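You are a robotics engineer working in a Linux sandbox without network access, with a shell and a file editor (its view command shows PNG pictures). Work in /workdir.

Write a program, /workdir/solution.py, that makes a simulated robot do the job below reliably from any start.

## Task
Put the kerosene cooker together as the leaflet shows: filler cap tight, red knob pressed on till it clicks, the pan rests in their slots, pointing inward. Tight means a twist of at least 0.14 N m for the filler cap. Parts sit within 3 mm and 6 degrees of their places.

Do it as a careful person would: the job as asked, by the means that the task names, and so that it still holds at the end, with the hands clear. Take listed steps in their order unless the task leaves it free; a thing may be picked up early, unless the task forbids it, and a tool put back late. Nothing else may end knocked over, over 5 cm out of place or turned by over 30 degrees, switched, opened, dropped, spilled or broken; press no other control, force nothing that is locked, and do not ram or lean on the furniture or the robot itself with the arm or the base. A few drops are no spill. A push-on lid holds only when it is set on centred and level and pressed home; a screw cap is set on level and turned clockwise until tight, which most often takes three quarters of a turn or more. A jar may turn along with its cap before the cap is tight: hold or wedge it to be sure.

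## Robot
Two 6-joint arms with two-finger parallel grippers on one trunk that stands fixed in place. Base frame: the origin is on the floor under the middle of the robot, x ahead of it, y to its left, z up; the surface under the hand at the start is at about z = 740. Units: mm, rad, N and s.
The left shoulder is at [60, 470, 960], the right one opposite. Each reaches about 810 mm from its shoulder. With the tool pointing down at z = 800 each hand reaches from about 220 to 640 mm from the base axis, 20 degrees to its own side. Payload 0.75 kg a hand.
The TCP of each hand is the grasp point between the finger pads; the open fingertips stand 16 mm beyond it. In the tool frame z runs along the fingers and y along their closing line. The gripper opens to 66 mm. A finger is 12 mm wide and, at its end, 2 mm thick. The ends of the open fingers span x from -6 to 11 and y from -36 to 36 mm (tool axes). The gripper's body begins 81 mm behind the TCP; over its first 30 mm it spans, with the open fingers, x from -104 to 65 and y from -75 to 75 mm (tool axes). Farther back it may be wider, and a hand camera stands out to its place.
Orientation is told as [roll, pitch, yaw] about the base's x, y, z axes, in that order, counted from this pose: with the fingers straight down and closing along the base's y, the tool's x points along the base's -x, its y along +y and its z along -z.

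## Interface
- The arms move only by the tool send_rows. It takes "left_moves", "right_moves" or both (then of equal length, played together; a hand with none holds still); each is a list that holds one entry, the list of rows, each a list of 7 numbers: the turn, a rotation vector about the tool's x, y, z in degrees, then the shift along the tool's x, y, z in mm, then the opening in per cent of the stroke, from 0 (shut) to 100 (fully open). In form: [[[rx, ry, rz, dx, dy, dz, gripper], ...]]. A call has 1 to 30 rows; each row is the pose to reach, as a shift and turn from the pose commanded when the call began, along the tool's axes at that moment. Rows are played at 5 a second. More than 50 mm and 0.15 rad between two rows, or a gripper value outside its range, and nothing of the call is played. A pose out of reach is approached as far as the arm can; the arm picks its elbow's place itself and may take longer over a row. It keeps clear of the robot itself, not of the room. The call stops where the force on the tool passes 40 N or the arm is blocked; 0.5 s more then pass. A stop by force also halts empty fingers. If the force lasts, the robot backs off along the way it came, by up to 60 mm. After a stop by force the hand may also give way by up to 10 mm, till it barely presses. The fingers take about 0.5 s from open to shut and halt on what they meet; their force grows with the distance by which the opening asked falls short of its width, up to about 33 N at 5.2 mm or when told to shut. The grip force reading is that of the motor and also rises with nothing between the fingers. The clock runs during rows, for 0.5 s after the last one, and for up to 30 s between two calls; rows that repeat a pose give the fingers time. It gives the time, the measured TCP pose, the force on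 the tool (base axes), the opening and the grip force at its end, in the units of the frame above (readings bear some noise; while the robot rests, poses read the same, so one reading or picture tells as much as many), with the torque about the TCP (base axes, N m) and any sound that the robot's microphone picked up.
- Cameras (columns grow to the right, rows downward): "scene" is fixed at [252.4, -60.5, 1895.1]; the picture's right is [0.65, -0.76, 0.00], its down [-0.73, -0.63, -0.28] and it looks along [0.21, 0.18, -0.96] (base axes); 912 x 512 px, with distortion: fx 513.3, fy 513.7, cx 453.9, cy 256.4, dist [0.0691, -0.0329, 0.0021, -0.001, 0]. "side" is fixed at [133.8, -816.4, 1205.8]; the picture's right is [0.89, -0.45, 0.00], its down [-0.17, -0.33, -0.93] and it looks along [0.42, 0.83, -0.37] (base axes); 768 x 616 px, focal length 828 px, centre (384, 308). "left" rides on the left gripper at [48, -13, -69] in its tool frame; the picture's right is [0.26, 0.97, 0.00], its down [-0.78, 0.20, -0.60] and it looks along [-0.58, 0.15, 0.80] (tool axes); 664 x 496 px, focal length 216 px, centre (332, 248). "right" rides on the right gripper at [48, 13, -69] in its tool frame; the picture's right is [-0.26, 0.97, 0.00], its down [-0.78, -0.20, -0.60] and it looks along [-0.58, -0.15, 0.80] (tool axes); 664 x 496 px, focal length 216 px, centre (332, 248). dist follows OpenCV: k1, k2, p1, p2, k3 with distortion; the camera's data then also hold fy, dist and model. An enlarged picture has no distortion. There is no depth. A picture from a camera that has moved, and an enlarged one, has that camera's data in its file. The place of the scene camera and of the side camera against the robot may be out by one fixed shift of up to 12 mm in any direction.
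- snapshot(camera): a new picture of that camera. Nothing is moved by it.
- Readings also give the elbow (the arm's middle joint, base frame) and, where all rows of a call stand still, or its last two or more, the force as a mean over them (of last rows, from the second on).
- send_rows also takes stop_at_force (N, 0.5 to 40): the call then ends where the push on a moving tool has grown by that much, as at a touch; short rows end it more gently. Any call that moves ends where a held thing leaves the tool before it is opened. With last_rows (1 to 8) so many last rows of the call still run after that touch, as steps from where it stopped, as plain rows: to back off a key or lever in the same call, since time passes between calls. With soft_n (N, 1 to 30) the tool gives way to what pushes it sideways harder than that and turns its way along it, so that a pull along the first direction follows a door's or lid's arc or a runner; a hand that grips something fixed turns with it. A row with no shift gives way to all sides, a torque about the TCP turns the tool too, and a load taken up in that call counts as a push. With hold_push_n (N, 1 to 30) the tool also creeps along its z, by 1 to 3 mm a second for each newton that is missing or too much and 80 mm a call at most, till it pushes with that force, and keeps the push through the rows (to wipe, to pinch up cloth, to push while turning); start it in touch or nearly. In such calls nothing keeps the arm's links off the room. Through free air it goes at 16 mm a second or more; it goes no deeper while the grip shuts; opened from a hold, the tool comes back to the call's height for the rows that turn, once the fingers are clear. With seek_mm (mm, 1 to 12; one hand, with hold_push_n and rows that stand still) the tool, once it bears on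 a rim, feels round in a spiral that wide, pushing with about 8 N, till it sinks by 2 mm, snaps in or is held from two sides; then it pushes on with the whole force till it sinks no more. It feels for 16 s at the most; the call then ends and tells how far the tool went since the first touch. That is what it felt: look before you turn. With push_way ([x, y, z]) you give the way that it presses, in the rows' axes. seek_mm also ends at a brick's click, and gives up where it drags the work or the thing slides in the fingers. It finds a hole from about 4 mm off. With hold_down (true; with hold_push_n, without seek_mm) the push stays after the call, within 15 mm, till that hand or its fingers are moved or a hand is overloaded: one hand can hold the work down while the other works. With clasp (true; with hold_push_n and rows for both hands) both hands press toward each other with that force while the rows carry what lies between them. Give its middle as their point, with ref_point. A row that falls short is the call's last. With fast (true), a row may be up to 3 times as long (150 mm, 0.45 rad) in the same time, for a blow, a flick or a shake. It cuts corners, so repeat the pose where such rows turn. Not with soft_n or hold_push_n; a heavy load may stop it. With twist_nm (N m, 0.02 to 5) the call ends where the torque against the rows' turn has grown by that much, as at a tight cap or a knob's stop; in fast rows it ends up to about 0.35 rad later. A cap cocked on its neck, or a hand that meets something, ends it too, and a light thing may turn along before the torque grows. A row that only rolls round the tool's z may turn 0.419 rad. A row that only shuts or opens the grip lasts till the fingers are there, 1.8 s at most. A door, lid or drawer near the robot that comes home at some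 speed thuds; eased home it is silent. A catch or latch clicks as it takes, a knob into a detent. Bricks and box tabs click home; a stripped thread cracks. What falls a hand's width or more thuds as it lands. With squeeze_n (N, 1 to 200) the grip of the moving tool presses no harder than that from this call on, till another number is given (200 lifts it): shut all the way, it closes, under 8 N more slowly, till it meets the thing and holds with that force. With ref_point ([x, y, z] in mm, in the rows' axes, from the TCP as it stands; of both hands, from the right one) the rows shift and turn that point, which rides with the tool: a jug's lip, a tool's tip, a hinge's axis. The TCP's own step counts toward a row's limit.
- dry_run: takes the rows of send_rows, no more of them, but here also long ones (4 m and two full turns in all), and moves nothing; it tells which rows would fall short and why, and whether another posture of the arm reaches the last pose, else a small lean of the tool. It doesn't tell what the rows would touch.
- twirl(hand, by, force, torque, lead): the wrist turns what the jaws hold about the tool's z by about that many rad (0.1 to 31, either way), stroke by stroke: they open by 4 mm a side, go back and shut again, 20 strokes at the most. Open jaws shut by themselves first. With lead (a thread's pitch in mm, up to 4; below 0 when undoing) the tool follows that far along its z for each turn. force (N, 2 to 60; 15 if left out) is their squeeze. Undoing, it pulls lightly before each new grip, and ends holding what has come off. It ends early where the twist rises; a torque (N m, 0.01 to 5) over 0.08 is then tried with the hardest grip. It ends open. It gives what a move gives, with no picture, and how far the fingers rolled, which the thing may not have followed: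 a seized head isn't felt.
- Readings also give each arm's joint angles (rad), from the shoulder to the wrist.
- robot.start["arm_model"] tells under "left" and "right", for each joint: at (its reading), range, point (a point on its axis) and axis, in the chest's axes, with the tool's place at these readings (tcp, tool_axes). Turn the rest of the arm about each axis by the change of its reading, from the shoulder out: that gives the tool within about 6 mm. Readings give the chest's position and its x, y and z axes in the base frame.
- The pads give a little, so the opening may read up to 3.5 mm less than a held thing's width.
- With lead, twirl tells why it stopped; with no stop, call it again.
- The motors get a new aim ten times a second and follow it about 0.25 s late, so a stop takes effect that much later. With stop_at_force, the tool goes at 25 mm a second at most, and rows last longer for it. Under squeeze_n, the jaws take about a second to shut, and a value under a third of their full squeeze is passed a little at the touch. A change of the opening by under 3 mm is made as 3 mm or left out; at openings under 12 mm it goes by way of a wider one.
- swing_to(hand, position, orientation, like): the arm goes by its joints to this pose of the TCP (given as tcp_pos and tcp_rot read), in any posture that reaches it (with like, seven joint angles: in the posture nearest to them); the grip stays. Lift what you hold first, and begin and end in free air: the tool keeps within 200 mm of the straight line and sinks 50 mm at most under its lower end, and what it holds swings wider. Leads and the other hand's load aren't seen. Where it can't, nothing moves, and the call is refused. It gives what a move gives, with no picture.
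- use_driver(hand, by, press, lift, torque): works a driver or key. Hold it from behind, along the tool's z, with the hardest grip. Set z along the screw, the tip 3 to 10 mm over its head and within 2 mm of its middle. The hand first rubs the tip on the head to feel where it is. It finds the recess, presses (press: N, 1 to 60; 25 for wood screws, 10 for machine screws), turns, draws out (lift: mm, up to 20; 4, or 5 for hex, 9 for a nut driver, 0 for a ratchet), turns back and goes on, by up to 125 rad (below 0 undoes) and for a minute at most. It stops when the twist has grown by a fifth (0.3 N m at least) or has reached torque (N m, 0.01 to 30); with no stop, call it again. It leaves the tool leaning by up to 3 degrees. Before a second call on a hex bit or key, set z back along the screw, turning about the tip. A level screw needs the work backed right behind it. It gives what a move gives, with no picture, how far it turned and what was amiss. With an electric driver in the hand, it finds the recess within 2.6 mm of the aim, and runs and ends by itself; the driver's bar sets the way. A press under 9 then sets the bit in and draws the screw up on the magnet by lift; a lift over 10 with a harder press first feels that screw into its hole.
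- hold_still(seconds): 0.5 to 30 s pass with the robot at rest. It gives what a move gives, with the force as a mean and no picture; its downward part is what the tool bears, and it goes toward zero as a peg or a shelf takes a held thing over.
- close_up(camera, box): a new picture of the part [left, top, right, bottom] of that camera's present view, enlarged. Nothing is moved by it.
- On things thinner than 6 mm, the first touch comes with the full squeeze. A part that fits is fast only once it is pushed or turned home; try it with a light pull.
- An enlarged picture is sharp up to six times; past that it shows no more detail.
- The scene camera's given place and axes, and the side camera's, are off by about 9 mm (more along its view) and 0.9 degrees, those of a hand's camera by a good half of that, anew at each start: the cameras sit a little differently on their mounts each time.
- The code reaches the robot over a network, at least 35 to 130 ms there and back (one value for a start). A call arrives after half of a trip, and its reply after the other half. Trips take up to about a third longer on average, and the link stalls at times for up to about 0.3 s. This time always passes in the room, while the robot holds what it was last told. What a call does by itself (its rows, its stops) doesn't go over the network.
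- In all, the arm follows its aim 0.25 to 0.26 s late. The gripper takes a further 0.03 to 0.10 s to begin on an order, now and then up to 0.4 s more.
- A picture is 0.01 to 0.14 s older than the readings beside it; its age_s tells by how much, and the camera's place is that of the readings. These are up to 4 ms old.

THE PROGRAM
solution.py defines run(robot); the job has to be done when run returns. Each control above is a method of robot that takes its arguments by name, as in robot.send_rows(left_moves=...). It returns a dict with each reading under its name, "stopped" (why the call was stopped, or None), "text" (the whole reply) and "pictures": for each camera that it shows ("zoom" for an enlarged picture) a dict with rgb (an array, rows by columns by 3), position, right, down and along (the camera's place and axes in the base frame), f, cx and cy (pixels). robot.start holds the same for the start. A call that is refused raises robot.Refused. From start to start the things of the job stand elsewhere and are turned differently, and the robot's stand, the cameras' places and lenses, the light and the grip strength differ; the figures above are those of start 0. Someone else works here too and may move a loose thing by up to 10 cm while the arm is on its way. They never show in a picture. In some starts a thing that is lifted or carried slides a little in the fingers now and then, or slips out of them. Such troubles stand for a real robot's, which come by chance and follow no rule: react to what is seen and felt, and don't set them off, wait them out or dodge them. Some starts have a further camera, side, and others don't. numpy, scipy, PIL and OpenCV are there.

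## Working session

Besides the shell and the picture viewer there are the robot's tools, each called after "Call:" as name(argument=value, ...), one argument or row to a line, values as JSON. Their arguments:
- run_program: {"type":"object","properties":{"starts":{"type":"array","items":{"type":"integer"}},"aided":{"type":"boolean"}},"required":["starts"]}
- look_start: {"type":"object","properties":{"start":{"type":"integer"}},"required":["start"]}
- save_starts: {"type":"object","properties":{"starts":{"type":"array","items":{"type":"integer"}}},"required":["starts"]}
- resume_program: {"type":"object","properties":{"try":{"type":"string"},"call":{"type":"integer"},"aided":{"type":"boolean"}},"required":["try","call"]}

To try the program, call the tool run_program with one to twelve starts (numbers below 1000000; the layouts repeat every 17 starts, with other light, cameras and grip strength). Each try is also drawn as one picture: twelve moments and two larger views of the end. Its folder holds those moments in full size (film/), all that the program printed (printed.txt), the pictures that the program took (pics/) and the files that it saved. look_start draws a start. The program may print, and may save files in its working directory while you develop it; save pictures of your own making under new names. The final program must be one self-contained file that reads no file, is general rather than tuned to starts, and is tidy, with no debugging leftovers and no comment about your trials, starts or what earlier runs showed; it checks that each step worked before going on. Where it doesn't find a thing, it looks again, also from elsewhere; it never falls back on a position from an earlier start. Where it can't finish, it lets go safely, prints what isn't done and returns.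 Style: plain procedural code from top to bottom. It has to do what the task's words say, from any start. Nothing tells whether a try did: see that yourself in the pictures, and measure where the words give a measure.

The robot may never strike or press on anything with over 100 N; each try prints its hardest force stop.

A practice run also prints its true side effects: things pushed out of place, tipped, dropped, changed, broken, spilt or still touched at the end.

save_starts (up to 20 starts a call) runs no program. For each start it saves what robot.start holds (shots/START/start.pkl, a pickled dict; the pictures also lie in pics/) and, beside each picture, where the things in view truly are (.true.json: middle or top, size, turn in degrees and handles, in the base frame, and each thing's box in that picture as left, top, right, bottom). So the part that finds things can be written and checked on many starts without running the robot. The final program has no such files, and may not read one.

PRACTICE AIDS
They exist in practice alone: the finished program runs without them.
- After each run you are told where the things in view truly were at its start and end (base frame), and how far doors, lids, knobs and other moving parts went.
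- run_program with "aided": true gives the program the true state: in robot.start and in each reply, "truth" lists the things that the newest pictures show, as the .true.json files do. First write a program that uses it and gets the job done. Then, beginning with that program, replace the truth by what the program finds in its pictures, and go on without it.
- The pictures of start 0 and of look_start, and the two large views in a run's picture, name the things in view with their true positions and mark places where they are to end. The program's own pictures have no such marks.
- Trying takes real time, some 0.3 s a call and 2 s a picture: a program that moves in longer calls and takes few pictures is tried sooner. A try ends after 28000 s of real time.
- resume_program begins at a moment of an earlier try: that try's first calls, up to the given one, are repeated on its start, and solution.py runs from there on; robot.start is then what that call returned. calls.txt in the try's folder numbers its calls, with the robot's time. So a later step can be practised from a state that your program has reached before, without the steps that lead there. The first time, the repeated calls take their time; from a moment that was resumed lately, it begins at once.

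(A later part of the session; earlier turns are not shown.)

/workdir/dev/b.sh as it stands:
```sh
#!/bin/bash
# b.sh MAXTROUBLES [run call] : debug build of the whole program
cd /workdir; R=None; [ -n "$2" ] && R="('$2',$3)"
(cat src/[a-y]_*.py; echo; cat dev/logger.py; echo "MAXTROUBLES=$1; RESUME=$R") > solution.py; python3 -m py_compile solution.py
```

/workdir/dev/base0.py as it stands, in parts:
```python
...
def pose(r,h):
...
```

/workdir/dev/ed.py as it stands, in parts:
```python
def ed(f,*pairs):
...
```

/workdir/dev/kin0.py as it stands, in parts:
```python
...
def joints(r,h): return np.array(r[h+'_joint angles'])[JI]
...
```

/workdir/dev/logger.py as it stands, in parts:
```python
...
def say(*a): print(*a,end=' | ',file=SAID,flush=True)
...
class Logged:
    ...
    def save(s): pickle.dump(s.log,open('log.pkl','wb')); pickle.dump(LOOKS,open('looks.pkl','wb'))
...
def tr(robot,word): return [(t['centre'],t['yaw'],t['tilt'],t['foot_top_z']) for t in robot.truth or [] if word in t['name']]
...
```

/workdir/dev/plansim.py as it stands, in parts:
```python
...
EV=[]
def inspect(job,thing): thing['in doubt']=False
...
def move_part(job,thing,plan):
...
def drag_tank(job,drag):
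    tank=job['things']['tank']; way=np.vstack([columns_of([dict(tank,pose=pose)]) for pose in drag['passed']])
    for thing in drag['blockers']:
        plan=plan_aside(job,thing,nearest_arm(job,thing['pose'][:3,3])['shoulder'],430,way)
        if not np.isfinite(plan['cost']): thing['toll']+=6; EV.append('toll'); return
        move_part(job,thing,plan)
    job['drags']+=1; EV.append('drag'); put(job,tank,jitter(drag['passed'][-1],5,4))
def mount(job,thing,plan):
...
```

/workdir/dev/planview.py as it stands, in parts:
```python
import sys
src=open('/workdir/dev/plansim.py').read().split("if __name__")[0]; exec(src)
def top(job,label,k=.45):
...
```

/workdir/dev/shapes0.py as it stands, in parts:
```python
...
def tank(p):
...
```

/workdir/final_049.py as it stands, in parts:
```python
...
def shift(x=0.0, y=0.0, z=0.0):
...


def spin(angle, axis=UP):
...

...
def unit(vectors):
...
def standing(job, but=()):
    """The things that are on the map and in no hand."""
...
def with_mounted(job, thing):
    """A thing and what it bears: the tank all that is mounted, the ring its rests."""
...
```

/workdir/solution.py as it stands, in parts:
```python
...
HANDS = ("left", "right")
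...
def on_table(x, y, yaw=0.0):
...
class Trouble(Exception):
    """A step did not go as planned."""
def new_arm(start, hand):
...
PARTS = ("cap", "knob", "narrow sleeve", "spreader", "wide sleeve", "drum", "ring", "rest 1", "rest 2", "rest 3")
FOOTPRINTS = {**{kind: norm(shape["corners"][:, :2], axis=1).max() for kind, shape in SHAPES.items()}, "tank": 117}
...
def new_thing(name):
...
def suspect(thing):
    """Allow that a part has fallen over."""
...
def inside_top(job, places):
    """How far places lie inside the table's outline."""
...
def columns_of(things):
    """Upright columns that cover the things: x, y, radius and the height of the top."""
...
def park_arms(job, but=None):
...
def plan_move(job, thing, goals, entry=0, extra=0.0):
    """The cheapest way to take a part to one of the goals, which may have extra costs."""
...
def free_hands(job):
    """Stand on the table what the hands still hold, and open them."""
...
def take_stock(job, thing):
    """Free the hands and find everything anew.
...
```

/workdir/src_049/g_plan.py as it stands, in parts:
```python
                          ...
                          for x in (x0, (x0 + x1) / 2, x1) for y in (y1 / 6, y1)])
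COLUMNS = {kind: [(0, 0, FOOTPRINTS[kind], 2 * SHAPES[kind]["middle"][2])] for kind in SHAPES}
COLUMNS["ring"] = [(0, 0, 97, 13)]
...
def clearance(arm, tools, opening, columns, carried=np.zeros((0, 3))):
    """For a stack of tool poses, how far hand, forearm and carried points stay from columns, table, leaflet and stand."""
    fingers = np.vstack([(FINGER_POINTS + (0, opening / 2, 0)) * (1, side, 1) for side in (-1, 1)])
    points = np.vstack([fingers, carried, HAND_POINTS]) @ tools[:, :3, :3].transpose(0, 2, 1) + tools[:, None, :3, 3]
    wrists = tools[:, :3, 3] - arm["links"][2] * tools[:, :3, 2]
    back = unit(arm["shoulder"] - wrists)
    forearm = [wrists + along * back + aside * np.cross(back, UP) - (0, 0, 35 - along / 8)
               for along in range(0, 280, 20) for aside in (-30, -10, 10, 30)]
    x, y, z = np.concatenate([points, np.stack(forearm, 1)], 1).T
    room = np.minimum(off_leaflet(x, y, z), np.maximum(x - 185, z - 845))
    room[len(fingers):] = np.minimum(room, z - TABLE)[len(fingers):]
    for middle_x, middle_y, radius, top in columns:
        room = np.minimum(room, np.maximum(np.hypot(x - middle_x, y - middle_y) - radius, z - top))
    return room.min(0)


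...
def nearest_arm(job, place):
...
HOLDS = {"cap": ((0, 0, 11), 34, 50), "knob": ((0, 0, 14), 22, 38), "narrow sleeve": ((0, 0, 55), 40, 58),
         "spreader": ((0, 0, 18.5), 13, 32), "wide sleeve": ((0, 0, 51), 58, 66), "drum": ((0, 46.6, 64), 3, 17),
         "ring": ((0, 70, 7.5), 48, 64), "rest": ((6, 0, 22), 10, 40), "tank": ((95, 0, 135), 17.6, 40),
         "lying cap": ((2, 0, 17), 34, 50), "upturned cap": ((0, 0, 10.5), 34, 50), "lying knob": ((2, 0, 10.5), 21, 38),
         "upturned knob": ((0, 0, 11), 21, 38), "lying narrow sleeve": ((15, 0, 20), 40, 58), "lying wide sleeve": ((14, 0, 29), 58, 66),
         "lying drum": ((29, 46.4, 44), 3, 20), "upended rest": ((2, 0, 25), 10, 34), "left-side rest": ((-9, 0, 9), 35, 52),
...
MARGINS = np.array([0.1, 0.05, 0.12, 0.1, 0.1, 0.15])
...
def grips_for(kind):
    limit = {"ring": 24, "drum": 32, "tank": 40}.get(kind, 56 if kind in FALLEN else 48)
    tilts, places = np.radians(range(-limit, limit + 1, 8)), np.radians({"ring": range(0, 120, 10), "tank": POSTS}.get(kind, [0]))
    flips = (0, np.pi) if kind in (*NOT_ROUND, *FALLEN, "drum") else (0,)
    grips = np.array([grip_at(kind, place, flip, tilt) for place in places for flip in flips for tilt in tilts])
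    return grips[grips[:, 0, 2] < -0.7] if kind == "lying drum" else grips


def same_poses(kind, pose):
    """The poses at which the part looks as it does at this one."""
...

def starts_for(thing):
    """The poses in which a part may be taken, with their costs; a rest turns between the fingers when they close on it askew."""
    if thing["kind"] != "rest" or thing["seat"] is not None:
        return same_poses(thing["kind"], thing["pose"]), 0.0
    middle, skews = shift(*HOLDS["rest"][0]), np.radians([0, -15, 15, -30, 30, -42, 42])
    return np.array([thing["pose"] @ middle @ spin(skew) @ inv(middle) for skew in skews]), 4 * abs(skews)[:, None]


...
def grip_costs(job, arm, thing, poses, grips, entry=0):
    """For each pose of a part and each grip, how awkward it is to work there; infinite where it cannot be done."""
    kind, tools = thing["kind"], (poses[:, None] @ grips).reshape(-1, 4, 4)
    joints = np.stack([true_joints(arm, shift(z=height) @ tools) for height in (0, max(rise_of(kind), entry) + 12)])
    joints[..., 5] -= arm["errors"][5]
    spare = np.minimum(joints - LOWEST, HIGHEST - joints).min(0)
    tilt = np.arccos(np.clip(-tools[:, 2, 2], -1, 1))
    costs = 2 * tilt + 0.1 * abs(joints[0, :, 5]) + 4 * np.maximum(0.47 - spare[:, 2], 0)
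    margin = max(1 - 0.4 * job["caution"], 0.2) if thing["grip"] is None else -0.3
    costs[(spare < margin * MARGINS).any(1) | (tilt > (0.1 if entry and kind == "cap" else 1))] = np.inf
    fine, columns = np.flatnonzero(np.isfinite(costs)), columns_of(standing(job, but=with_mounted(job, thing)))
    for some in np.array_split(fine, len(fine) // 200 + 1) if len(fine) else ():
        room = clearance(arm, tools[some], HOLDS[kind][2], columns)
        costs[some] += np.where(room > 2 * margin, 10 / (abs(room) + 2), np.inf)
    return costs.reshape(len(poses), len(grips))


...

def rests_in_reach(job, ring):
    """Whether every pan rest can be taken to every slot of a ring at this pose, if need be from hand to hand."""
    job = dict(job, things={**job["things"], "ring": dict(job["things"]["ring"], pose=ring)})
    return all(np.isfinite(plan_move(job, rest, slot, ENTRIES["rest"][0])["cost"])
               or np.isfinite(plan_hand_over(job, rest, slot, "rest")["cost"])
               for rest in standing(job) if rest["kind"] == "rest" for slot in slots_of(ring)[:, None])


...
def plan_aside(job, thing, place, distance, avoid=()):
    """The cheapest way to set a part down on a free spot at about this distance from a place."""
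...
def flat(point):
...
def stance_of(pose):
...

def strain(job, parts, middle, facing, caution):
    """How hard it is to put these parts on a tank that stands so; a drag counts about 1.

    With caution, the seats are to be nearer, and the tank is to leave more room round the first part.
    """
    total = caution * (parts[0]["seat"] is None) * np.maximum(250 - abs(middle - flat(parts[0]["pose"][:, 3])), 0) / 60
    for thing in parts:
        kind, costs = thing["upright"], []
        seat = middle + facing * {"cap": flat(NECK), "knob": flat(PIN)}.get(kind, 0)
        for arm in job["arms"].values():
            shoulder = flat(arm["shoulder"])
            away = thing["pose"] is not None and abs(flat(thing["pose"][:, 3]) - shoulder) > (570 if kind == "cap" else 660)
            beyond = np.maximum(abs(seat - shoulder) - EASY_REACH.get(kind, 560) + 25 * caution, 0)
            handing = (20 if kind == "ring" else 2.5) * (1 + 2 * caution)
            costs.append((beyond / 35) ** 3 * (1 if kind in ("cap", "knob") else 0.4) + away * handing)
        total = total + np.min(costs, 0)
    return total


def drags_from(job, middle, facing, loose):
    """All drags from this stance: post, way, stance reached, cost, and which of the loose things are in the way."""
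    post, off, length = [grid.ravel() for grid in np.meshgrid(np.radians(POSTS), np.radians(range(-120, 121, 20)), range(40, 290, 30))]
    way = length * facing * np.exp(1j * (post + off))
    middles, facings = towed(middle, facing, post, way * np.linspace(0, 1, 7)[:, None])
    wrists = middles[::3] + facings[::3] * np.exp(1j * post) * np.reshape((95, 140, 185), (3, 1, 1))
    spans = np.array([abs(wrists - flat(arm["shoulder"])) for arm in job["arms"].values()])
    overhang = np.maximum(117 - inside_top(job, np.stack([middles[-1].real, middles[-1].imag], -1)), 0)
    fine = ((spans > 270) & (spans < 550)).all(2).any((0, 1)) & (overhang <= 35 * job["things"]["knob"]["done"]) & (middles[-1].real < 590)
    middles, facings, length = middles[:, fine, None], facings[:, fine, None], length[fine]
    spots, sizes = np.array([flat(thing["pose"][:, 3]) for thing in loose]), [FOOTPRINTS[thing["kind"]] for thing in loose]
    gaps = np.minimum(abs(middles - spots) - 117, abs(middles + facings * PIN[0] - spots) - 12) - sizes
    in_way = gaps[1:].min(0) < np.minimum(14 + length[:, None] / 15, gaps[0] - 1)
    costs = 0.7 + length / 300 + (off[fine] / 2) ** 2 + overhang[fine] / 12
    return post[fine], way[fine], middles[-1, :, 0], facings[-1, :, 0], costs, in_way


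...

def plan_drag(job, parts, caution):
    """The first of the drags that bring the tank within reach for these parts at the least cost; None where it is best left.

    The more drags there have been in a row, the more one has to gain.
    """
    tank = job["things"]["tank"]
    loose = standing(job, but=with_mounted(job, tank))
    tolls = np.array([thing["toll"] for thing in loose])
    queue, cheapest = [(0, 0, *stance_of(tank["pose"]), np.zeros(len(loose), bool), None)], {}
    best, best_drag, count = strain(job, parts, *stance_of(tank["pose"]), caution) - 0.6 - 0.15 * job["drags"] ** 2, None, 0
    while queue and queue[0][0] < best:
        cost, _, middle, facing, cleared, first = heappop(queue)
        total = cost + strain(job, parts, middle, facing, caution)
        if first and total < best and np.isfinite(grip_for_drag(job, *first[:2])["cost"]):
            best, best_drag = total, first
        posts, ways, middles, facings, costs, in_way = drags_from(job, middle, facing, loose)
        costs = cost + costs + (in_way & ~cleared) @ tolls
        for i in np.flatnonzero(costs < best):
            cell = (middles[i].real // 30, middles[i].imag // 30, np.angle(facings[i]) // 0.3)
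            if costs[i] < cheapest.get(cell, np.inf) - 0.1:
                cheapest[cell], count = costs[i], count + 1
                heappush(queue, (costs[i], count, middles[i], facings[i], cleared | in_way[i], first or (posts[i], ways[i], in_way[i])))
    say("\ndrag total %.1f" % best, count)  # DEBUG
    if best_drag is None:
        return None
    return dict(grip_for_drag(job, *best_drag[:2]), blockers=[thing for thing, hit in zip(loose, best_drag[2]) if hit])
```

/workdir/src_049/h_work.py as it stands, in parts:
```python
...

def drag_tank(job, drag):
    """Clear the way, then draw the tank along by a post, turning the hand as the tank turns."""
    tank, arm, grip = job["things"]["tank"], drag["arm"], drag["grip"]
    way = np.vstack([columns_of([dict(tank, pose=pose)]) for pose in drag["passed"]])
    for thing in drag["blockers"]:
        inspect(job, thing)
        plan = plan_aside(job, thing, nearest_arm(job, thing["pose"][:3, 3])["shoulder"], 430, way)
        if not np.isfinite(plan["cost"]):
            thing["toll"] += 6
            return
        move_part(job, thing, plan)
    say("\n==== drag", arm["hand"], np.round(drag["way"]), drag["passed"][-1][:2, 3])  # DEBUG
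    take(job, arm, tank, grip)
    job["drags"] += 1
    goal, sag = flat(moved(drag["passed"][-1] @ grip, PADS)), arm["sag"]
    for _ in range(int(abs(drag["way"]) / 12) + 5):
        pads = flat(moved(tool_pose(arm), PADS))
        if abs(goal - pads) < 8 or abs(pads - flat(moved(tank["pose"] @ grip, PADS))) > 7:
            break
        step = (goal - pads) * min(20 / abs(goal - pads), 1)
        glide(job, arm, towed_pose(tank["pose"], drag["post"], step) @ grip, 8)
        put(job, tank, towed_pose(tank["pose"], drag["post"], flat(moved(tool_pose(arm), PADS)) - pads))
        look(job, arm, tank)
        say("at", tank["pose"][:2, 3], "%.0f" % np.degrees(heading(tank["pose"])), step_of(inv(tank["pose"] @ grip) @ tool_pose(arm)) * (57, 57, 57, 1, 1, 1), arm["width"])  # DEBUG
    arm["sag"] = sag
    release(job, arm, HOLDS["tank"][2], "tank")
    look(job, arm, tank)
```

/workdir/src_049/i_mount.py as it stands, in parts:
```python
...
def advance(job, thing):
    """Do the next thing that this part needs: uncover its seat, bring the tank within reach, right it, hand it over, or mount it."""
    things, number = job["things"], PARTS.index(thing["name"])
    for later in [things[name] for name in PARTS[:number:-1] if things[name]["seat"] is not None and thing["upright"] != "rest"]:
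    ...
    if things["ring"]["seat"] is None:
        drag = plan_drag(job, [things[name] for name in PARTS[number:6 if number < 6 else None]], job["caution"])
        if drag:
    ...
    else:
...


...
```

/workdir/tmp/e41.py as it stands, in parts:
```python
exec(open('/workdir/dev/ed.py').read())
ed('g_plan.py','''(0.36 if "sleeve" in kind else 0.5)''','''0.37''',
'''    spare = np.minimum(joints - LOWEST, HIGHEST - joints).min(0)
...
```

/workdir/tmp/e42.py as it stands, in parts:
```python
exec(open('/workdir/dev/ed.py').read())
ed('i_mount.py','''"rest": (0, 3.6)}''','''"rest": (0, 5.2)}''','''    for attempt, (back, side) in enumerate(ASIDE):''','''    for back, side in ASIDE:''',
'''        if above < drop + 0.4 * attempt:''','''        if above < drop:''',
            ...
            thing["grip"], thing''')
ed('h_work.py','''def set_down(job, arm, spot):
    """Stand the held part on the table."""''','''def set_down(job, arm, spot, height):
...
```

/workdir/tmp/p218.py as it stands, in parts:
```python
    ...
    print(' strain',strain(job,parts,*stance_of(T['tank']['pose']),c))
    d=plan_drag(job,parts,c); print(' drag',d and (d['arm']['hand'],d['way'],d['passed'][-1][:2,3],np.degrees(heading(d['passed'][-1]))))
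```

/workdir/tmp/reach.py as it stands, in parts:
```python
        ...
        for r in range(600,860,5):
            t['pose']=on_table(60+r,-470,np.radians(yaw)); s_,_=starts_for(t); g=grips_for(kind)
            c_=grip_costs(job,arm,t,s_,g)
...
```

```bash
cd /workdir; wc -l tmp/ps_a.txt tmp/ps_b.txt; grep -h -v " ok " tmp/ps_a.txt tmp/ps_b.txt | cut -c1-320; sort -k3,3n tmp/ps_a.txt tmp/ps_b.txt | tail -8 | cut -c1-330
```

```text
   41 tmp/ps_a.txt
   63 tmp/ps_b.txt
  104 total
3018 FAIL rest 3 21 92s mv-cap mv-drum drag ~tank drag drag CAPr KNOBr NARRr SPREr WIDEr DRUMr drag drag drag RINGl RESTl RESTl ! ! ! [387. 142.] -91
3022 FAIL rest 3 19 104s drag mv-cap drag drag CAPl KNOBr NARRr SPREr WIDEr DRUMr drag mv-rest drag RINGl RESTl RESTl ! ! ! [383. 153.] 124
3025 FAIL drum 10 43s mv-spre drag CAPr KNOBr NARRr SPREr WIDEr ! ! ! [ 429. -126.] -18
3027 FAIL cap 6 86s mv-wide drag mv-narr ! ! ! [ 439. -140.] -100
3038 FAIL rest 3 22 159s drag drag CAPr KNOBr NARRr SPREr WIDEr DRUMr drag mv-rest drag mv-rest drag toll toll toll RINGl RESTl RESTl ! ! ! [360.  45.] 158
3105 FAIL cap 4 10s mv-cap ! ! ! [563.  -9.] 87
3146 ok 20 33s mv-drum mv-rest drag mv-cap ~cap CAPr KNOBr ~narr NARRr mv-wide SPREr WIDEr DRUMr drag mv-rest drag RINGl RESTl RESTl RESTr [410.  51.] 126
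3149 ok 20 22s drag mv-knob drag mv-cap mv-narr drag CAPr KNOBr NARRr SPREr WIDEr DRUMr drag mv-rest mv-rest drag RINGl RESTl RESTl RESTl [390.  94.] 123
3159 ok 20 20s mv-knob mv-wide mv-rest mv-rest drag CAPr KNOBr NARRr SPREr WIDEr DRUMr drag mv-ring mv-rest drag RINGl ~rest RESTl RESTl RESTl [395.  86.] 123
3125 ok 21 18s mv-rest drag mv-drum drag ~cap mv-spre drag mv-cap CAPr ~knob KNOBr NARRr SPREr WIDEr DRUMr drag drag RINGl RESTl RESTl RESTl [480. 148.] -15
3155 ok 21 49s mv-rest drag drag mv-knob mv-spre drag CAPr KNOBr NARRr SPREr WIDEr DRUMr drag drag drag drag RINGl RESTl RESTl mv-rest RESTl [407.  74.] 9
3109 ok 23 13s mv-narr drag mv-drum drag mv-drum drag mv-drum drag drag mv-cap CAPr KNOBr NARRr SPREr WIDEr DRUMr drag ~ring drag RINGl RESTl RESTl RESTl [407.  67.] 5
3131 ok 24 26s mv-knob mv-rest drag ~tank drag mv-knob mv-wide mv-drum drag CAPr KNOBr NARRr mv-spre SPREr WIDEr DRUMr drag mv-rest drag RINGl ~rest RESTl RESTl RESTl [426. 105.] 5
3001 ok 29 50s drag mv-knob mv-narr mv-wide drag ~cap mv-cap drag mv-rest drag mv-narr drag mv-narr drag ~cap CAPr KNOBr NARRr SPREr WIDEl DRUMr drag drag mv-rest drag RINGl RESTl RESTl RESTl [405. 116.] -122
```

```bash
cd /workdir && kill -- -$(cat /tmp/bash_jobs.1000/2d40844b1a76/pid); sleep 1; cp tmp/ps_a.txt tmp/base_a.txt; cp tmp/ps_b.txt tmp/base_b.txt; export SRC=/workdir/src_049/; (python3 dev/planview.py "[3018,3022,3105]" >/dev/null & python3 dev/planview.py "[3025,3027,3038]" > /dev/null; wait); python3 dev/planview.py "[3018,3022,3025,3027,3038,3105]"
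```

```text
Still running in the background as job /tmp/bash_jobs.1000/eb4bf18f0fbd (pid 17066).
```

View /workdir/tmp/m.png

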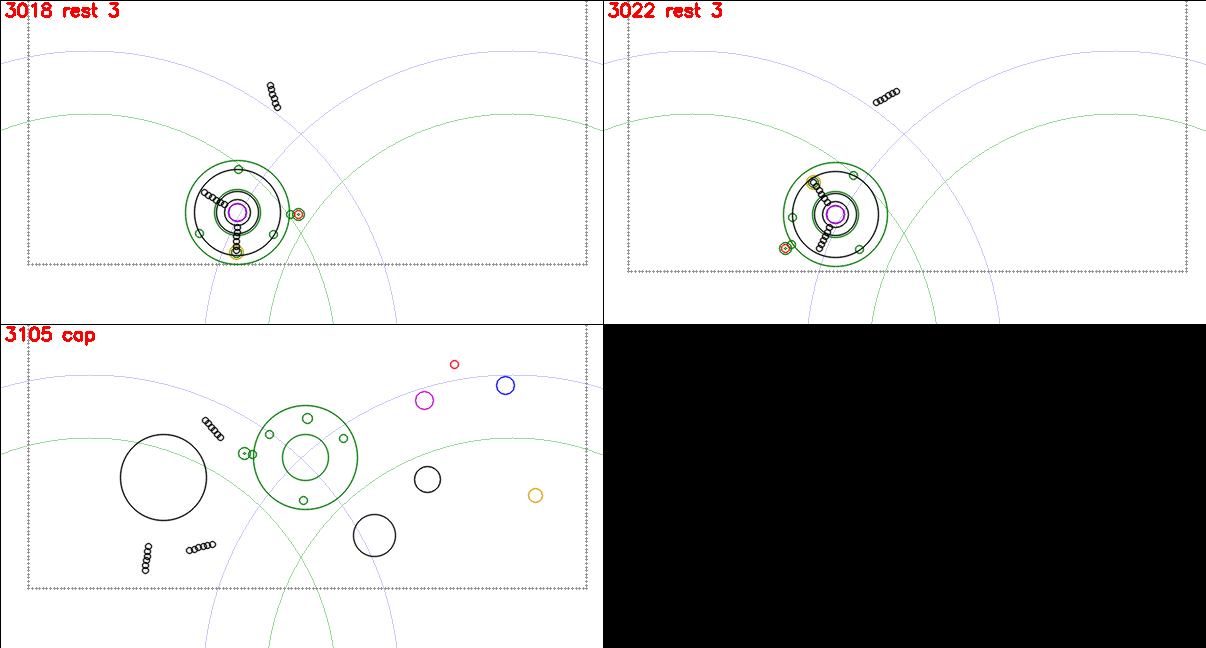

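```bash
cd /workdir && cat /tmp/bash_jobs.1000/eb4bf18f0fbd/stdout
```

```text
3018 rest 3 [645.56  61.9 ] 3 0
   left take [0 0 0 0 0 0 0 0 0 0 0 0 0 0 0 0 0 0 0 0 0 0 0 0 0 0] put [0 1 1 1 1 1 1 0 0 0 0 0 0 0 0 0 0 0 0 0 0 0 1 1 1 0]
   right take [0 0 0 0 0 0 0 0 0 0 0 0 0 0 0 0 0 0 0 0 0 0 0 0 0 0] put [0 0 0 0 0 0 0 0 0 0 0 0 0 0 0 0 0 0 0 0 0 0 0 0 0 0]
3022 rest 3 [644.49  40.58] 3 0
   left take [0 0 0 0 0 0 0 0 0 0 0 0 0 0 0 0 0 0 0 0 0 0 0 0 0 0] put [1 1 1 1 1 1 1 1 1 0 0 0 0 0 0 0 0 1 1 1 1 1 1 1 1 1]
   right take [0 0 0 0 0 0 0 0 0 0 0 0 0 0 0 0 0 0 0 0 0 0 0 0 0 0] put [0 0 0 0 0 0 0 0 0 0 1 1 1 1 1 1 0 0 0 0 0 0 0 0 0 0]
3025 drum [ 795.74 -449.19] 3 0
   left take [0 0 0 0 0 0 0 0 0 0 0 0 0 0 0 0 0 0] put [0 0 0 0 0 0 0 0 0 0 0 0 0 0 0 0 0 0]
   right take [0 0 0 0 0 0 0 0 0 0 0 0 0 0 0 0 0 0] put [13 17 17 21 22 21 16 14 12 13 16 17 22 22 21 16 14 11]
3027 cap [ 690.13 -154.8 ] 3 1
   left take [0 0 0 0 0 0 0 0 0 0 0 0 0] put [0 0 0 0 0 0 0 0 0 0 0 0 0]
   right take [0 0 0 0 0 0 0 0 0 0 0 0 0] put [0 0 0 0 0 0 2 0 0 0 0 0 0]
3038 rest 3 [602.26  78.15] 3 0
   left take [0 0 0 0 0 0 0 0 0 0 0 0 0 0 0 0 0 0 0 0 0 0 0 0 0 0] put [0 1 1 1 1 0 0 0 0 0 0 0 0 0 0 0 0 0 0 0 0 0 0 0 0 0]
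   right take [0 0 0 0 0 0 0 0 0 0 0 0 0 0 0 0 0 0 0 0 0 0 0 0 0 0] put [0 0 0 0 0 0 0 0 0 0 0 0 1 1 0 0 0 0 0 0 0 0 0 0 0 0]
3105 cap [ 479.88 -520.75] 3 0
   left take [0 0 0 0 0 0 0 0 0 0 0 0 0] put [0 0 0 0 0 0 0 0 0 0 0 0 0]
   right take [12 14 15 16 20 22 22 22 22 20 18 18 16] put [0 0 0 0 0 0 0 0 0 0 0 0 0]
```

View /workdir/tmp/m.png

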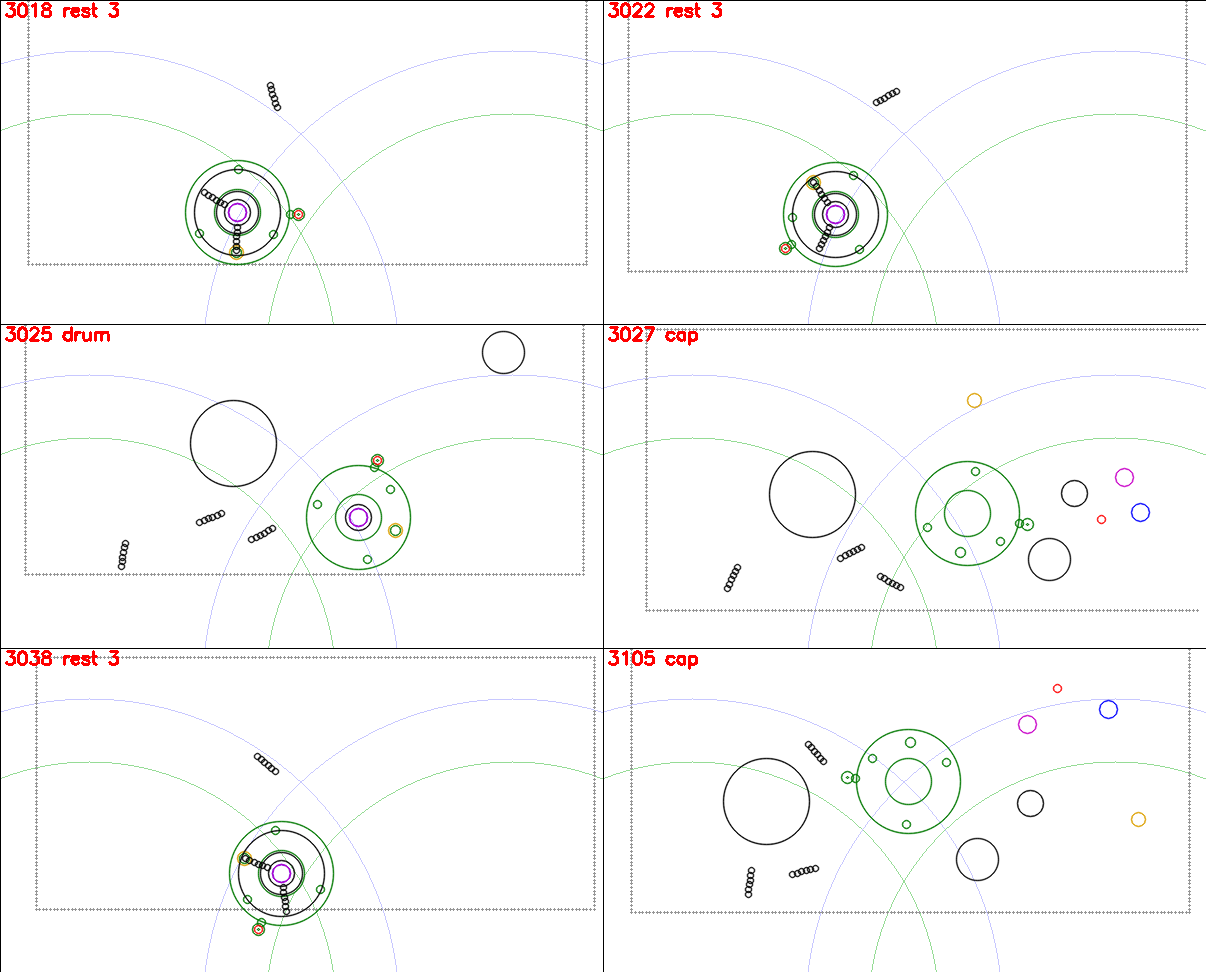

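```bash
cd /workdir && cat src/f_look.py | sed -n 1,200p; grep -n '"rest"' src/b_shapes.py; cat dev/ed.py
```

```text
# ---------------------------------------------------------------- looking with a hand camera

PADS = (2.3, 0, 11)
WELL_FITTED = 0.85


def finger_bodies(arm):
    return [(FINGERS[side], arm["mount"] @ shift(0, side * arm["width"] / 2)) for side in (-1, 1)]


def held_bodies(arm):
    return [(LOOSE_SHAPES[arm["holds"]["kind"]], arm["mount"] @ arm["holds"]["grip"])] if arm["holds"] else []


def view_of(arm):
    return arm["mount"] @ inv(tool_pose(arm))


def find_fingers(job, arm, picture):
    """Learn from the empty fingers how the camera sits on the hand, if they show better than they did so far."""
    result = fit(picture, finger_bodies(arm), bodies_of(standing(job), view_of(arm)), arm["mount"] @ shift(z=-70), spread(0.5, 5))
    say("fingers", result["share"], result["step"] * (57, 57, 57, 1, 1, 1))  # DEBUG
    if result["share"].min() > arm["fitted"]:
        arm["mount"], arm["fitted"] = result["change"] @ arm["mount"], result["share"].min()


def squared(grip, planned):
    """The grip, less what the pads do not allow: from the planned one it can only turn about their closing line and shift across it."""
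    pads = shift(*PADS)
    return pads @ pose_of(step_of(inv(pads) @ grip @ inv(planned) @ pads) * (0, 1, 0, 1, 0, 1)) @ inv(pads) @ planned


def slid_by(kind, grip):
    """How far a part with this grip has sunk in the fingers."""
    return moved(inv(grip), PADS)[2] - HOLDS[kind][0][2]


def find_grip(job, arm, picture):
    """Learn how the part sits in the fingers: about as before, or, where that fits clearly better, slid down; hardly ever up.

    Where bare metal mirrors its surroundings, its edges count whichever side of them is darker.
    """
    thing, others, pivot = arm["holds"], finger_bodies(arm) + bodies_of(standing(job), view_of(arm)), arm["mount"] @ shift(*PADS)
    down = np.r_[0, 0, 0, 8 * tool_pose(arm)[2, :3]]
    guesses = ((0.05, thing["grip"], spread((1.5, 3, 2), (1.5, 0.7, 1.5)) / (10 if thing["fitted"] else 1)),
               (0, squared(thing["grip"], thing["planned"]), spread((1, 5, 1.5), (1.5, 0.7, 1.5)) + np.outer(down, down)))
    for shading, least in ((1, 0.65), (0, 0.48)):
        tried = []
        for bonus, grip, prior in guesses:
            body = arm["mount"] @ grip
            result = fit(dict(picture, shading=shading), [(LOOSE_SHAPES[thing["kind"]], body)], others, pivot, prior)
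            grip = inv(arm["mount"]) @ result["change"] @ body
            tried.append((result["score"] + bonus + 0.08 * min(slid_by(thing["kind"], grip) + 3, 0), result["score"], grip))
        _, score, grip = max(tried, key=lambda item: item[0])
        say(("free", "grip")[shading] + " %.2f %.2f" % (tried[0][1], tried[1][1]), step_of(inv(shift(*PADS)) @ grip @ inv(thing["grip"]) @ shift(*PADS)) * (57, 57, 57, 1, 1, 1))  # DEBUG
        if score > least and holds_firmly(arm, thing):
            thing["grip"], thing["fitted"] = grip, score
            return
    thing["fitted"] = None
    raise Trouble(f"the {thing['name']} is not seen in the fingers")


def locate(job, arm, picture, things, looseness):
    """Fit things to the picture, and share the mismatch between the arm's errors and the first thing's place."""
    basis, view = error_basis(arm, arm["joints"]), view_of(arm)
    carry = carry_of(inv(tool_pose(arm)) @ shift(*things[0]["pose"][:3, 3]))
    doubt = arm["doubt"] + np.diag(np.r_[0.0003 * FIXED_ERRORS ** 2, 0.3 * LOCAL_ERRORS ** 2])
    prior = basis @ doubt @ basis.T + carry @ looseness @ carry.T
    others = finger_bodies(arm) + held_bodies(arm) + bodies_of(standing(job, but=things), view)
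    result = fit(picture, bodies_of(things, view), others, arm["mount"], prior)
    say(things[0]["name"], len(things), "%.2f %d" % (result["score"], result["length"].sum()), result["step"] * (57, 57, 57, 1, 1, 1))  # DEBUG
    if result["score"] < (0.3 if picture["shading"] else 0.5) or result["length"].sum() < 40:
        return False
    pull, link = np.linalg.solve(prior, result["step"]), doubt @ basis.T
    arm["errors"] = arm["errors"] - link @ pull
    doubt = doubt - link @ np.linalg.solve(np.eye(6) + result["gained"] @ prior, result["gained"]) @ link.T
    arm["doubt"] = (doubt + doubt.T) / 2
    step, pose = looseness @ carry.T @ pull, things[0]["pose"]
    put(job, things[0], shift(*pose[:3, 3]) @ pose_of(step) @ frame(pose[:3, :3]))
    return True


def look(job, arm, target=None, doubtful=()):
    """Take a picture and learn from it where the hand is, how it holds its part and where the target stands."""
    picture = picture_of(job["robot"].snapshot(camera=arm["hand"])["pictures"][arm["hand"]])
    say("\nlook", job["robot"].n)  # DEBUG
    kept = kept_errors(arm, arm["joints"])
    arm["errors"], arm["looked from"] = arm["errors"] * kept, arm["joints"]
    arm["doubt"] = arm["doubt"] * np.outer(kept, kept) + np.diag((1 - kept ** 2) * np.r_[FIXED_ERRORS, LOCAL_ERRORS] ** 2)
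    if arm["holds"] and arm["holds"]["fitted"] is not None:
        find_grip(job, arm, picture)
    if not arm["holds"] and arm["fitted"] < WELL_FITTED:
        find_fingers(job, arm, picture)
    group = [thing for thing in with_mounted(job, target) if not among(thing, doubtful)] if target else []
    landmarks = standing(job, but=[*group, *doubtful])
    if landmarks:
        locate(job, arm, picture, landmarks, spread(0, 0))
    remember(job, arm, picture)  # DEBUG
    if target:
        blinkered = arm["holds"] and "ring" in (target["kind"], arm["holds"]["kind"])
        turn, place = target["kind"] in NOT_ROUND and not blinkered, target["pose"][:3, 3]
        found = any(locate(job, arm, dict(picture, shading=shading), group, spread((0, 0, turn * mm), (mm, mm, 0)))
                    for shading, mm in ((1, 2), (1, 10), (0, 3)))
        if not found or norm(target["pose"][:3, 3] - place) > 15:
            raise Trouble(f"the {target['name']} is not where it was")
    remember(job, arm, picture)  # DEBUG
    return picture


def measure(job, arm, picture, thing):
    """Where a part that stands on the tank truly is, or None if it is not seen there."""
    view = view_of(arm)
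    body = view @ thing["pose"]
    others = finger_bodies(arm) + held_bodies(arm) + bodies_of(standing(job, but=[thing]), view)
    prior = spread((2, 2, 3 * (thing["kind"] in NOT_ROUND)), (1.5, 1.5, 3))
    for shading, looseness, least in ((1, 1, 0.3), (0, 1, 0.8), (1, 16, 0.4)):
        result = fit(dict(picture, shading=shading), [(SHAPES[thing["kind"]], body)], others, body, looseness * prior)
        say("measure %.2f %d" % (result["score"], result["length"].sum()), result["step"] * (57, 57, 57, 1, 1, 1))  # DEBUG
        if result["score"] > least:
            return inv(view) @ result["change"] @ body
    return None


119:    "rest": shape_of(
129:          "upended rest": ("rest", 0), "left-side rest": ("upended rest", 90), "right-side rest": ("upended rest", -90)}
def ed(f,*pairs):
    p='/workdir/src/'+f; s=open(p).read()
    for a,b in zip(pairs[::2],pairs[1::2]):
        assert s.count(a)==1,(f,s.count(a),a); s=s.replace(a,b)
    open(p,'w').write(s)
def swap(f,start,end,new):
    p='/workdir/src/'+f; s=open(p).read(); a=s.index(start); b=s.index(end,a+1) if end else len(s)
    open(p,'w').write(s[:a]+new+s[b:])
```

```bash
cd /workdir
python3 - <<'EOF'
exec(open('/workdir/dev/ed.py').read())
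ed('g_plan.py',
'''limit = {"ring": 24, "drum": 32, "tank": 40}''','''limit = {"ring": 24, "tank": 40}''',
'''def starts_for(thing):
    """The poses in which a part may be taken, with their costs; a rest turns between the fingers when they close on it askew."""
    if thing["kind"] != "rest" or thing["seat"] is not None:
        return same_poses(thing["kind"], thing["pose"]), 0.0
    middle, skews = shift(*HOLDS["rest"][0]), np.radians([0, -15, 15, -30, 30, -42, 42])
    return np.array([thing["pose"] @ middle @ spin(skew) @ inv(middle) for skew in skews]), 4 * abs(skews)[:, None]
''','''def starts_for(job, thing):
    """The poses in which a part may be taken, with their costs; a rest turns and tips between fingers that close on it askew."""
    if thing["kind"] != "rest" or thing["seat"] is not None:
        return same_poses(thing["kind"], thing["pose"]), 0.0
    middle, tips = shift(*HOLDS["rest"][0]), (0, -15, 15, -30, 30) if job["caution"] > 1 else (0,)
    skews = np.radians([(turn, tip) for turn in (0, -15, 15, -30, 30, -42, 42) for tip in tips if np.hypot(turn, tip) < 45])
    starts = [thing["pose"] @ middle @ spin(turn) @ spin(tip, (1, 0, 0)) @ inv(middle) for turn, tip in skews]
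    return np.array(starts), abs(skews) @ [[4], [10]]
''',
'''    costs = 2 * tilt + 0.1 * abs(joints[0, :, 5]) + 4 * np.maximum(0.47 - spare[:, 2], 0)
    margin = max(1 - 0.4 * job["caution"], 0.2) if thing["grip"] is None else -0.3
    costs[(spare < margin * MARGINS).any(1) | (tilt > (0.1 if entry and kind == "cap" else 1))] = np.inf
''','''    leeway, margin = (spare / MARGINS).min(1), 1 - 0.5 * (job["caution"] if thing["grip"] is None else 3)
    costs = (2 * tilt + 20 * (kind == "drum") * np.maximum(tilt - 0.58, 0) + 0.1 * abs(joints[0, :, 5])
             + 4 * np.maximum(0.47 - spare[:, 2], 0) + 3 * np.maximum(1 - leeway, 0))
    costs[(leeway < margin) | (tilt > (0.1 if entry and kind == "cap" else 1))] = np.inf
''',
'''np.where(room > 2 * margin, 10 / (abs(room) + 2), np.inf)''','''np.where(room > 2 * margin, 10 / (np.maximum(room, 0) + 2), np.inf)''',
'''starts_for(thing)
            taking''','''starts_for(job, thing)
            taking''',
'''def rests_in_reach(job, ring):
    """Whether every pan rest can be taken to every slot of a ring at this pose, if need be from hand to hand."""
    job = dict(job, things={**job["things"], "ring": dict(job["things"]["ring"], pose=ring)})
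''','''def supposing(job, name, pose):
    """The job as it would be with one thing at another pose."""
    return dict(job, things={**job["things"], name: dict(job["things"][name], pose=pose)})


def far_off(job, thing):
    """Whether a part lies so far away that no hand takes it with ease."""
    arm, (starts, _) = nearest_arm(job, thing["pose"][:3, 3]), starts_for(job, thing)
    return (norm(thing["pose"][:2, 3] - arm["shoulder"][:2]) > 600
            and np.isinf(grip_costs(job, arm, thing, starts, grips_for(thing["kind"]))).all())


def rests_in_reach(job, ring):
    """Whether every pan rest can be taken to every slot of a ring at this pose, if need be from hand to hand."""
    job = supposing(job, "ring", ring)
''',
'''    With caution, the seats are to be nearer, and the tank is to leave more room round the first part.
    """
    total = caution * (parts[0]["seat"] is None) * np.maximum(250 - abs(middle - flat(parts[0]["pose"][:, 3])), 0) / 60
''','''    With caution, the seats are to be nearer, and the tank is to leave more room for the hand that takes the first part.
    """
    place = parts[0]["pose"][:3, 3]
    hand = flat(place + 60 * unit(nearest_arm(job, place)["shoulder"] - place))
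    total = caution * (parts[0]["seat"] is None) * np.maximum(270 - abs(middle - hand), 0) / 60
''',
'''        total = total + np.min(costs, 0)
''','''        total = total + np.min(costs, 0) + np.maximum(STAND + 55 + 10 * caution - seat.real, 0) / 10
''',
'''np.maximum(x - 185, z - 845)''','''np.maximum(x - STAND, z - 845)''',
'''COLUMNS = {kind:''','''STAND = 185.0
COLUMNS = {kind:''',
'''((spans > 270) & (spans < 550)).all(2).any((0, 1)) & (overhang <= 35 * job["things"]["knob"]["done"]) & (middles[-1].real < 590)
''','''((spans > 270) & (spans < 550 + 12 * job["caution"])).all(2).any((0, 1))
    fine &= (overhang <= 35 * job["things"]["knob"]["done"]) & (middles[-1].real < 590)
''',
'''def strain(job, parts, middle, facing, caution):''','''def strain(job, parts, middle, facing):''',
'''    place = parts[0]["pose"][:3, 3]
    hand''','''    place, caution = parts[0]["pose"][:3, 3], job["caution"]
    hand''',
'''def plan_drag(job, parts, caution):''','''def plan_drag(job, parts):''',
'''*stance_of(tank["pose"]), caution) - 0.6''','''*stance_of(tank["pose"])) - 0.6''',
'''strain(job, parts, middle, facing, caution)
''','''strain(job, parts, middle, facing)
''')
ed('i_mount.py','''PARTS[number:6 if number < 6 else None]], job["caution"])''','''PARTS[number:6 if number < 6 else None]])''')
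ed('h_work.py','''    """Clear the way, then draw the tank along by a post, turning the hand as the tank turns."""''',
'''    """Clear the way and fetch what would end out of reach, then draw the tank by a post, turning the hand as the tank turns."""''',
'''    for thing in drag["blockers"]:
        inspect(job, thing)
        plan = plan_aside(job, thing, nearest_arm(job, thing["pose"][:3, 3])["shoulder"], 430, way)
        if not np.isfinite(plan["cost"]):
            thing["toll"] += 6
            return
        move_part(job, thing, plan)
''','''    for thing in drag["blockers"]:
        if not fetch(job, thing, way):
            thing["toll"] += 6
            return
    for thing in standing(job, but=with_mounted(job, tank)):
        if far_off(supposing(job, "tank", drag["passed"][-1]), thing):
            fetch(job, thing, way)
''',
'''def drag_tank(job, drag):''','''def fetch(job, thing, avoid):
    """Set a part down within easy reach, clear of these columns, stretching no more than it takes; tells whether that was done."""
    inspect(job, thing)
    for caution in range(job["caution"], 4):
        plan = plan_aside(dict(job, caution=caution), thing, nearest_arm(job, thing["pose"][:3, 3])["shoulder"], 430, avoid)
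        if np.isfinite(plan["cost"]):
            move_part(job, thing, plan)
            return True
    return False


def drag_tank(job, drag):''')
s=open('/workdir/dev/plansim.py').read()
a=s.index("    for thing in drag['blockers']:"); b=s.index("    job['drags']+=1")
s=s[:a]+'''    for thing in drag['blockers']:
        if not fetch(job,thing,way): thing['toll']+=6; EV.append('toll'); return
    for thing in standing(job,but=with_mounted(job,tank)):
        if far_off(supposing(job,'tank',drag['passed'][-1]),thing): EV.append('far'); fetch(job,thing,way)
'''+s[b:]
open('/workdir/dev/plansim.py','w').write(s)
s=open('/workdir/dev/planview.py').read().replace('starts_for(t)','starts_for(job,t)'); open('/workdir/dev/planview.py','w').write(s)
EOF
sed -i 's/starts_for(t)/starts_for(job,t)/' tmp/reach.py; sed -i 's/,c))$/))/; s/plan_drag(job,parts,c)/plan_drag(job,parts)/' tmp/p218.py; python3 tmp/reach.py | tail -8; python3 tmp/p218.py | tail -12
(timeout 500 python3 dev/plansim.py "[3018,3022,3105]" & timeout 500 python3 dev/plansim.py "[3025,3027,3038]"; wait)
```

```text
cap [(715, 48, [0.69, 0.38]), (735, 48, [0.55, 0.34])]
knob [(715, 48, [0.69, 0.39]), (735, 48, [0.54, 0.35])]
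narrow sleeve [(735, 48, [0.58, 0.4]), (750, 48, [0.37, 0.51])]
spreader [(720, 48, [0.67, 0.4]), (735, 48, [0.55, 0.35])]
wide sleeve [(735, 48, [0.58, 0.4]), (745, 48, [0.45, 0.46])]
drum [(745, 48, [0.54, 0.49]), (760, 48, [0.37, 0.56])]
rest [(715, 48, [0.66, 0.4]), (715, 48, [0.66, 0.41]), (665, 48, [0.64, 0.9]), (740, 55, [0.57, 0.23]), (740, 55, [0.56, 0.28]), (720, 43, [0.45, 0.64])]
ring [(695, 24, [0.55, 0.96]), (705, 24, [0.41, 1.02])]
0 [np.int64(2), np.int64(9)] 6.116381113803882
 strain 5.8534584844877084
 drag ('left', np.complex128(60.18150231520485+79.86355100472929j), array([369.17, -39.65]), np.float64(153.29578179034593))
1 [np.int64(10), np.int64(14)] 6.116381113803882
 strain 11.853458484487708
 drag ('left', np.complex128(60.18150231520485+79.86355100472929j), array([369.17, -39.65]), np.float64(153.29578179034593))
2 [np.int64(13), np.int64(17)] 6.116381113803882
 strain 17.85345848448771
 drag ('right', np.complex128(83.86705679454244+54.463903501502685j), array([380.42, -42.81]), np.float64(-148.31713427815507))
3 [np.int64(15), np.int64(20)] 6.116381113803882
 strain 23.85345848448771
 drag ('right', np.complex128(134.1872908712679+87.1422456024043j), array([408.36, -29.32]), np.float64(-130.4585402036532))
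3018 ok 20 23s mv-cap mv-drum far drag ~tank far mv-rest drag drag CAPr KNOBr NARRr SPREr WIDEr DRUMr drag RINGl RESTl RESTl RESTl [408. 112.] -31
3022 ok 18 11s far drag mv-cap far mv-rest drag drag CAPl KNOBr NARRr SPREr WIDEr DRUMr drag RINGl RESTl RESTl RESTl [371.  79.] 140
3025 ok 17 40s mv-spre drag CAPr KNOBr NARRr SPREr WIDEr DRUMr mv-rest drag toll mv-rest drag RINGl RESTl RESTl RESTl [384.  47.] -88
3105 ok 18 139s mv-drum drag drag drag drag CAPr KNOBr NARRr SPREr WIDEr DRUMr drag mv-rest drag RINGl RESTl RESTl RESTl [409.  92.] -122
3027 ok 17 169s mv-wide drag mv-cap CAPr KNOBr NARRr SPREr WIDEr DRUMr mv-rest drag mv-rest drag RINGl RESTl RESTl RESTl [325.   4.] -90
3038 ok 19 31s far mv-rest drag drag CAPr KNOBr NARRr SPREr WIDEr DRUMr drag mv-rest drag mv-rest drag RINGl RESTl RESTl RESTl [376.  42.] 160
```

```bash
cd /workdir && python3 - <<'EOF'
exec(open('/workdir/dev/ed.py').read())
ed('g_plan.py',
'''    leeway, margin = (spare / MARGINS).min(1), 1 - 0.5 * (job["caution"] if thing["grip"] is None else 3)
''','''    leeway, stretch = (spare / MARGINS).min(1), job["caution"] if thing["grip"] is None else 4
''',
'''(leeway < margin)''','''(leeway < 1 - 0.45 * stretch)''',
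'''room > 2 * margin''','''room > 2 - 0.6 * stretch''')
ed('h_work.py','''def fetch(job, thing, avoid):
    """Set a part down within easy reach, clear of these columns, stretching no more than it takes; tells whether that was done."""
    inspect(job, thing)
    for caution in range(job["caution"], 4):
''','''def fetch(job, thing, avoid, cautions):
    """Set a part down within easy reach and clear of some columns, with the first caution that allows it; tells whether one did."""
    inspect(job, thing)
    for caution in cautions:
''','''fetch(job, thing, way):''','''fetch(job, thing, way, [job["caution"]]):''','''            fetch(job, thing, way)
''','''            fetch(job, thing, way, range(4))
''')
s=open('/workdir/dev/plansim.py').read().replace("fetch(job,thing,way):","fetch(job,thing,way,[job['caution']]):").replace("; fetch(job,thing,way)","; fetch(job,thing,way,range(4))")
open('/workdir/dev/plansim.py','w').write(s)
EOF
rm -rf src_sim; cp -r src src_sim; export SRC=/workdir/src_sim/
nohup timeout 3400 python3 dev/plansim.py "range(3000,3600,2)" > tmp/ps_a.txt 2>&1 &
nohup timeout 3400 python3 dev/plansim.py "range(3001,3600,2)" > tmp/ps_b.txt 2>&1 &
sleep 2; grep -n "def drag_tank" -B12 -A16 src/h_work.py
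```

```text
88-
89-def fetch(job, thing, avoid, cautions):
90-    """Set a part down within easy reach and clear of some columns, with the first caution that allows it; tells whether one did."""
91-    inspect(job, thing)
92-    for caution in cautions:
93-        plan = plan_aside(dict(job, caution=caution), thing, nearest_arm(job, thing["pose"][:3, 3])["shoulder"], 430, avoid)
94-        if np.isfinite(plan["cost"]):
95-            move_part(job, thing, plan)
96-            return True
97-    return False
98-
99-
100:def drag_tank(job, drag):
101-    """Clear the way and fetch what would end out of reach, then draw the tank by a post, turning the hand as the tank turns."""
102-    tank, arm, grip = job["things"]["tank"], drag["arm"], drag["grip"]
103-    way = np.vstack([columns_of([dict(tank, pose=pose)]) for pose in drag["passed"]])
104-    for thing in drag["blockers"]:
105-        if not fetch(job, thing, way, [job["caution"]]):
106-            thing["toll"] += 6
107-            return
108-    for thing in standing(job, but=with_mounted(job, tank)):
109-        if far_off(supposing(job, "tank", drag["passed"][-1]), thing):
110-            fetch(job, thing, way, range(4))
111-    say("\n==== drag", arm["hand"], np.round(drag["way"]), drag["passed"][-1][:2, 3])  # DEBUG
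112-    take(job, arm, tank, grip)
113-    job["drags"] += 1
114-    goal, sag = flat(moved(drag["passed"][-1] @ grip, PADS)), arm["sag"]
115-    for _ in range(int(abs(drag["way"]) / 12) + 5):
116-        pads = flat(moved(tool_pose(arm), PADS))
```

```bash
cd /workdir && cat > dev/x50.py <<'EOF'
def run(robot):
    robot=Logged(robot)
    job = {"robot": robot, "scene": None, "heard": "", "caution": 0, "drags": 0, "false finds": [],
           "arms": {hand: new_arm(robot.start, hand) for hand in HANDS}, "things": {name: new_thing(name) for name in ("tank",) + PARTS}}
    T=job['things']; take_stock(job,T['cap']); real_starts=starts_for; G=globals()
    def attempt(label,thing,fn):
        try:
            fn(); print(label,'ok',robot.n,thing['pose'][:2,3].round(),[(t[0],t[2]) for t in tr(robot,thing['upright'].split()[0])])
        except (Trouble,robot.Refused) as e:
            print(label,'TROUBLE',robot.n,e); say('\nTROUBLE',robot.n,e); G['starts_for']=real_starts; suspect(thing); job['caution']=0
            try: take_stock(job,thing)
            except Trouble as e: print('  stock',e)
        G['starts_for']=real_starts; job['caution']=0; robot.save()
    def tipped(thing,turn,tip):
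        inspect(job,thing); middle=shift(*HOLDS['rest'][0])
        G['starts_for']=lambda job,thing:(np.array([thing['pose']@middle@spin(np.radians(a*turn))@spin(np.radians(b*tip),(1,0,0))@inv(middle) for a in (1,-1) for b in (1,-1)]),0.)
        plan=plan_aside(job,thing,nearest_arm(job,thing['pose'][:3,3])['shoulder'],430)
        G['starts_for']=real_starts; move_part(job,thing,plan)
    for name,turn,tip in (('rest 1',0,30),('rest 2',30,30),('rest 3',42,15)):
        if T[name]['pose'] is not None and T[name]['kind']=='rest': attempt('%s %d %d'%(name,turn,tip),T[name],lambda:tipped(T[name],turn,tip))
    def far(thing,dist):
        arm=job['arms']['right']; job['caution']=3; inspect(job,thing)
        for d in range(dist,650,-4):
            spots=[]
            for a in np.radians(range(-6,30,3)):
                p=arm['shoulder'][:2]+arm['errors'][18:20]+d*np.array([np.cos(a),np.sin(a)]); c=columns_of(standing(job,but=[thing]))
                if (norm(c[:,:2]-p,axis=1)-c[:,2]).min()>FOOTPRINTS[thing['kind']]+30 and inside_top(job,p)>FOOTPRINTS[thing['kind']]+25: spots+=[on_table(*p,y) for y in np.radians(range(0,360,15))]
            plan=plan_move(job,thing,np.reshape(spots,(-1,4,4)))
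            if np.isfinite(plan['cost']): print(' to',d); return move_part(job,thing,plan)
        raise Trouble('no spot')
    def back(thing):
        if not fetch(job,thing,(),range(4)): raise Trouble('not fetched')
    for name,d in (('drum',745),('cap',738),('narrow sleeve',750),('spreader',738)):
        if T[name]['pose'] is None: continue
        attempt('far '+name,T[name],lambda:far(T[name],d))
        if T[name]['pose'] is not None: attempt('back '+name,T[name],lambda:back(T[name]))
    free_hands(job); park_arms(job); robot.save()
EOF
dev/b.sh 7; cat dev/x50.py >> solution.py; python3 -m py_compile solution.py
```

```text
(no output)
```

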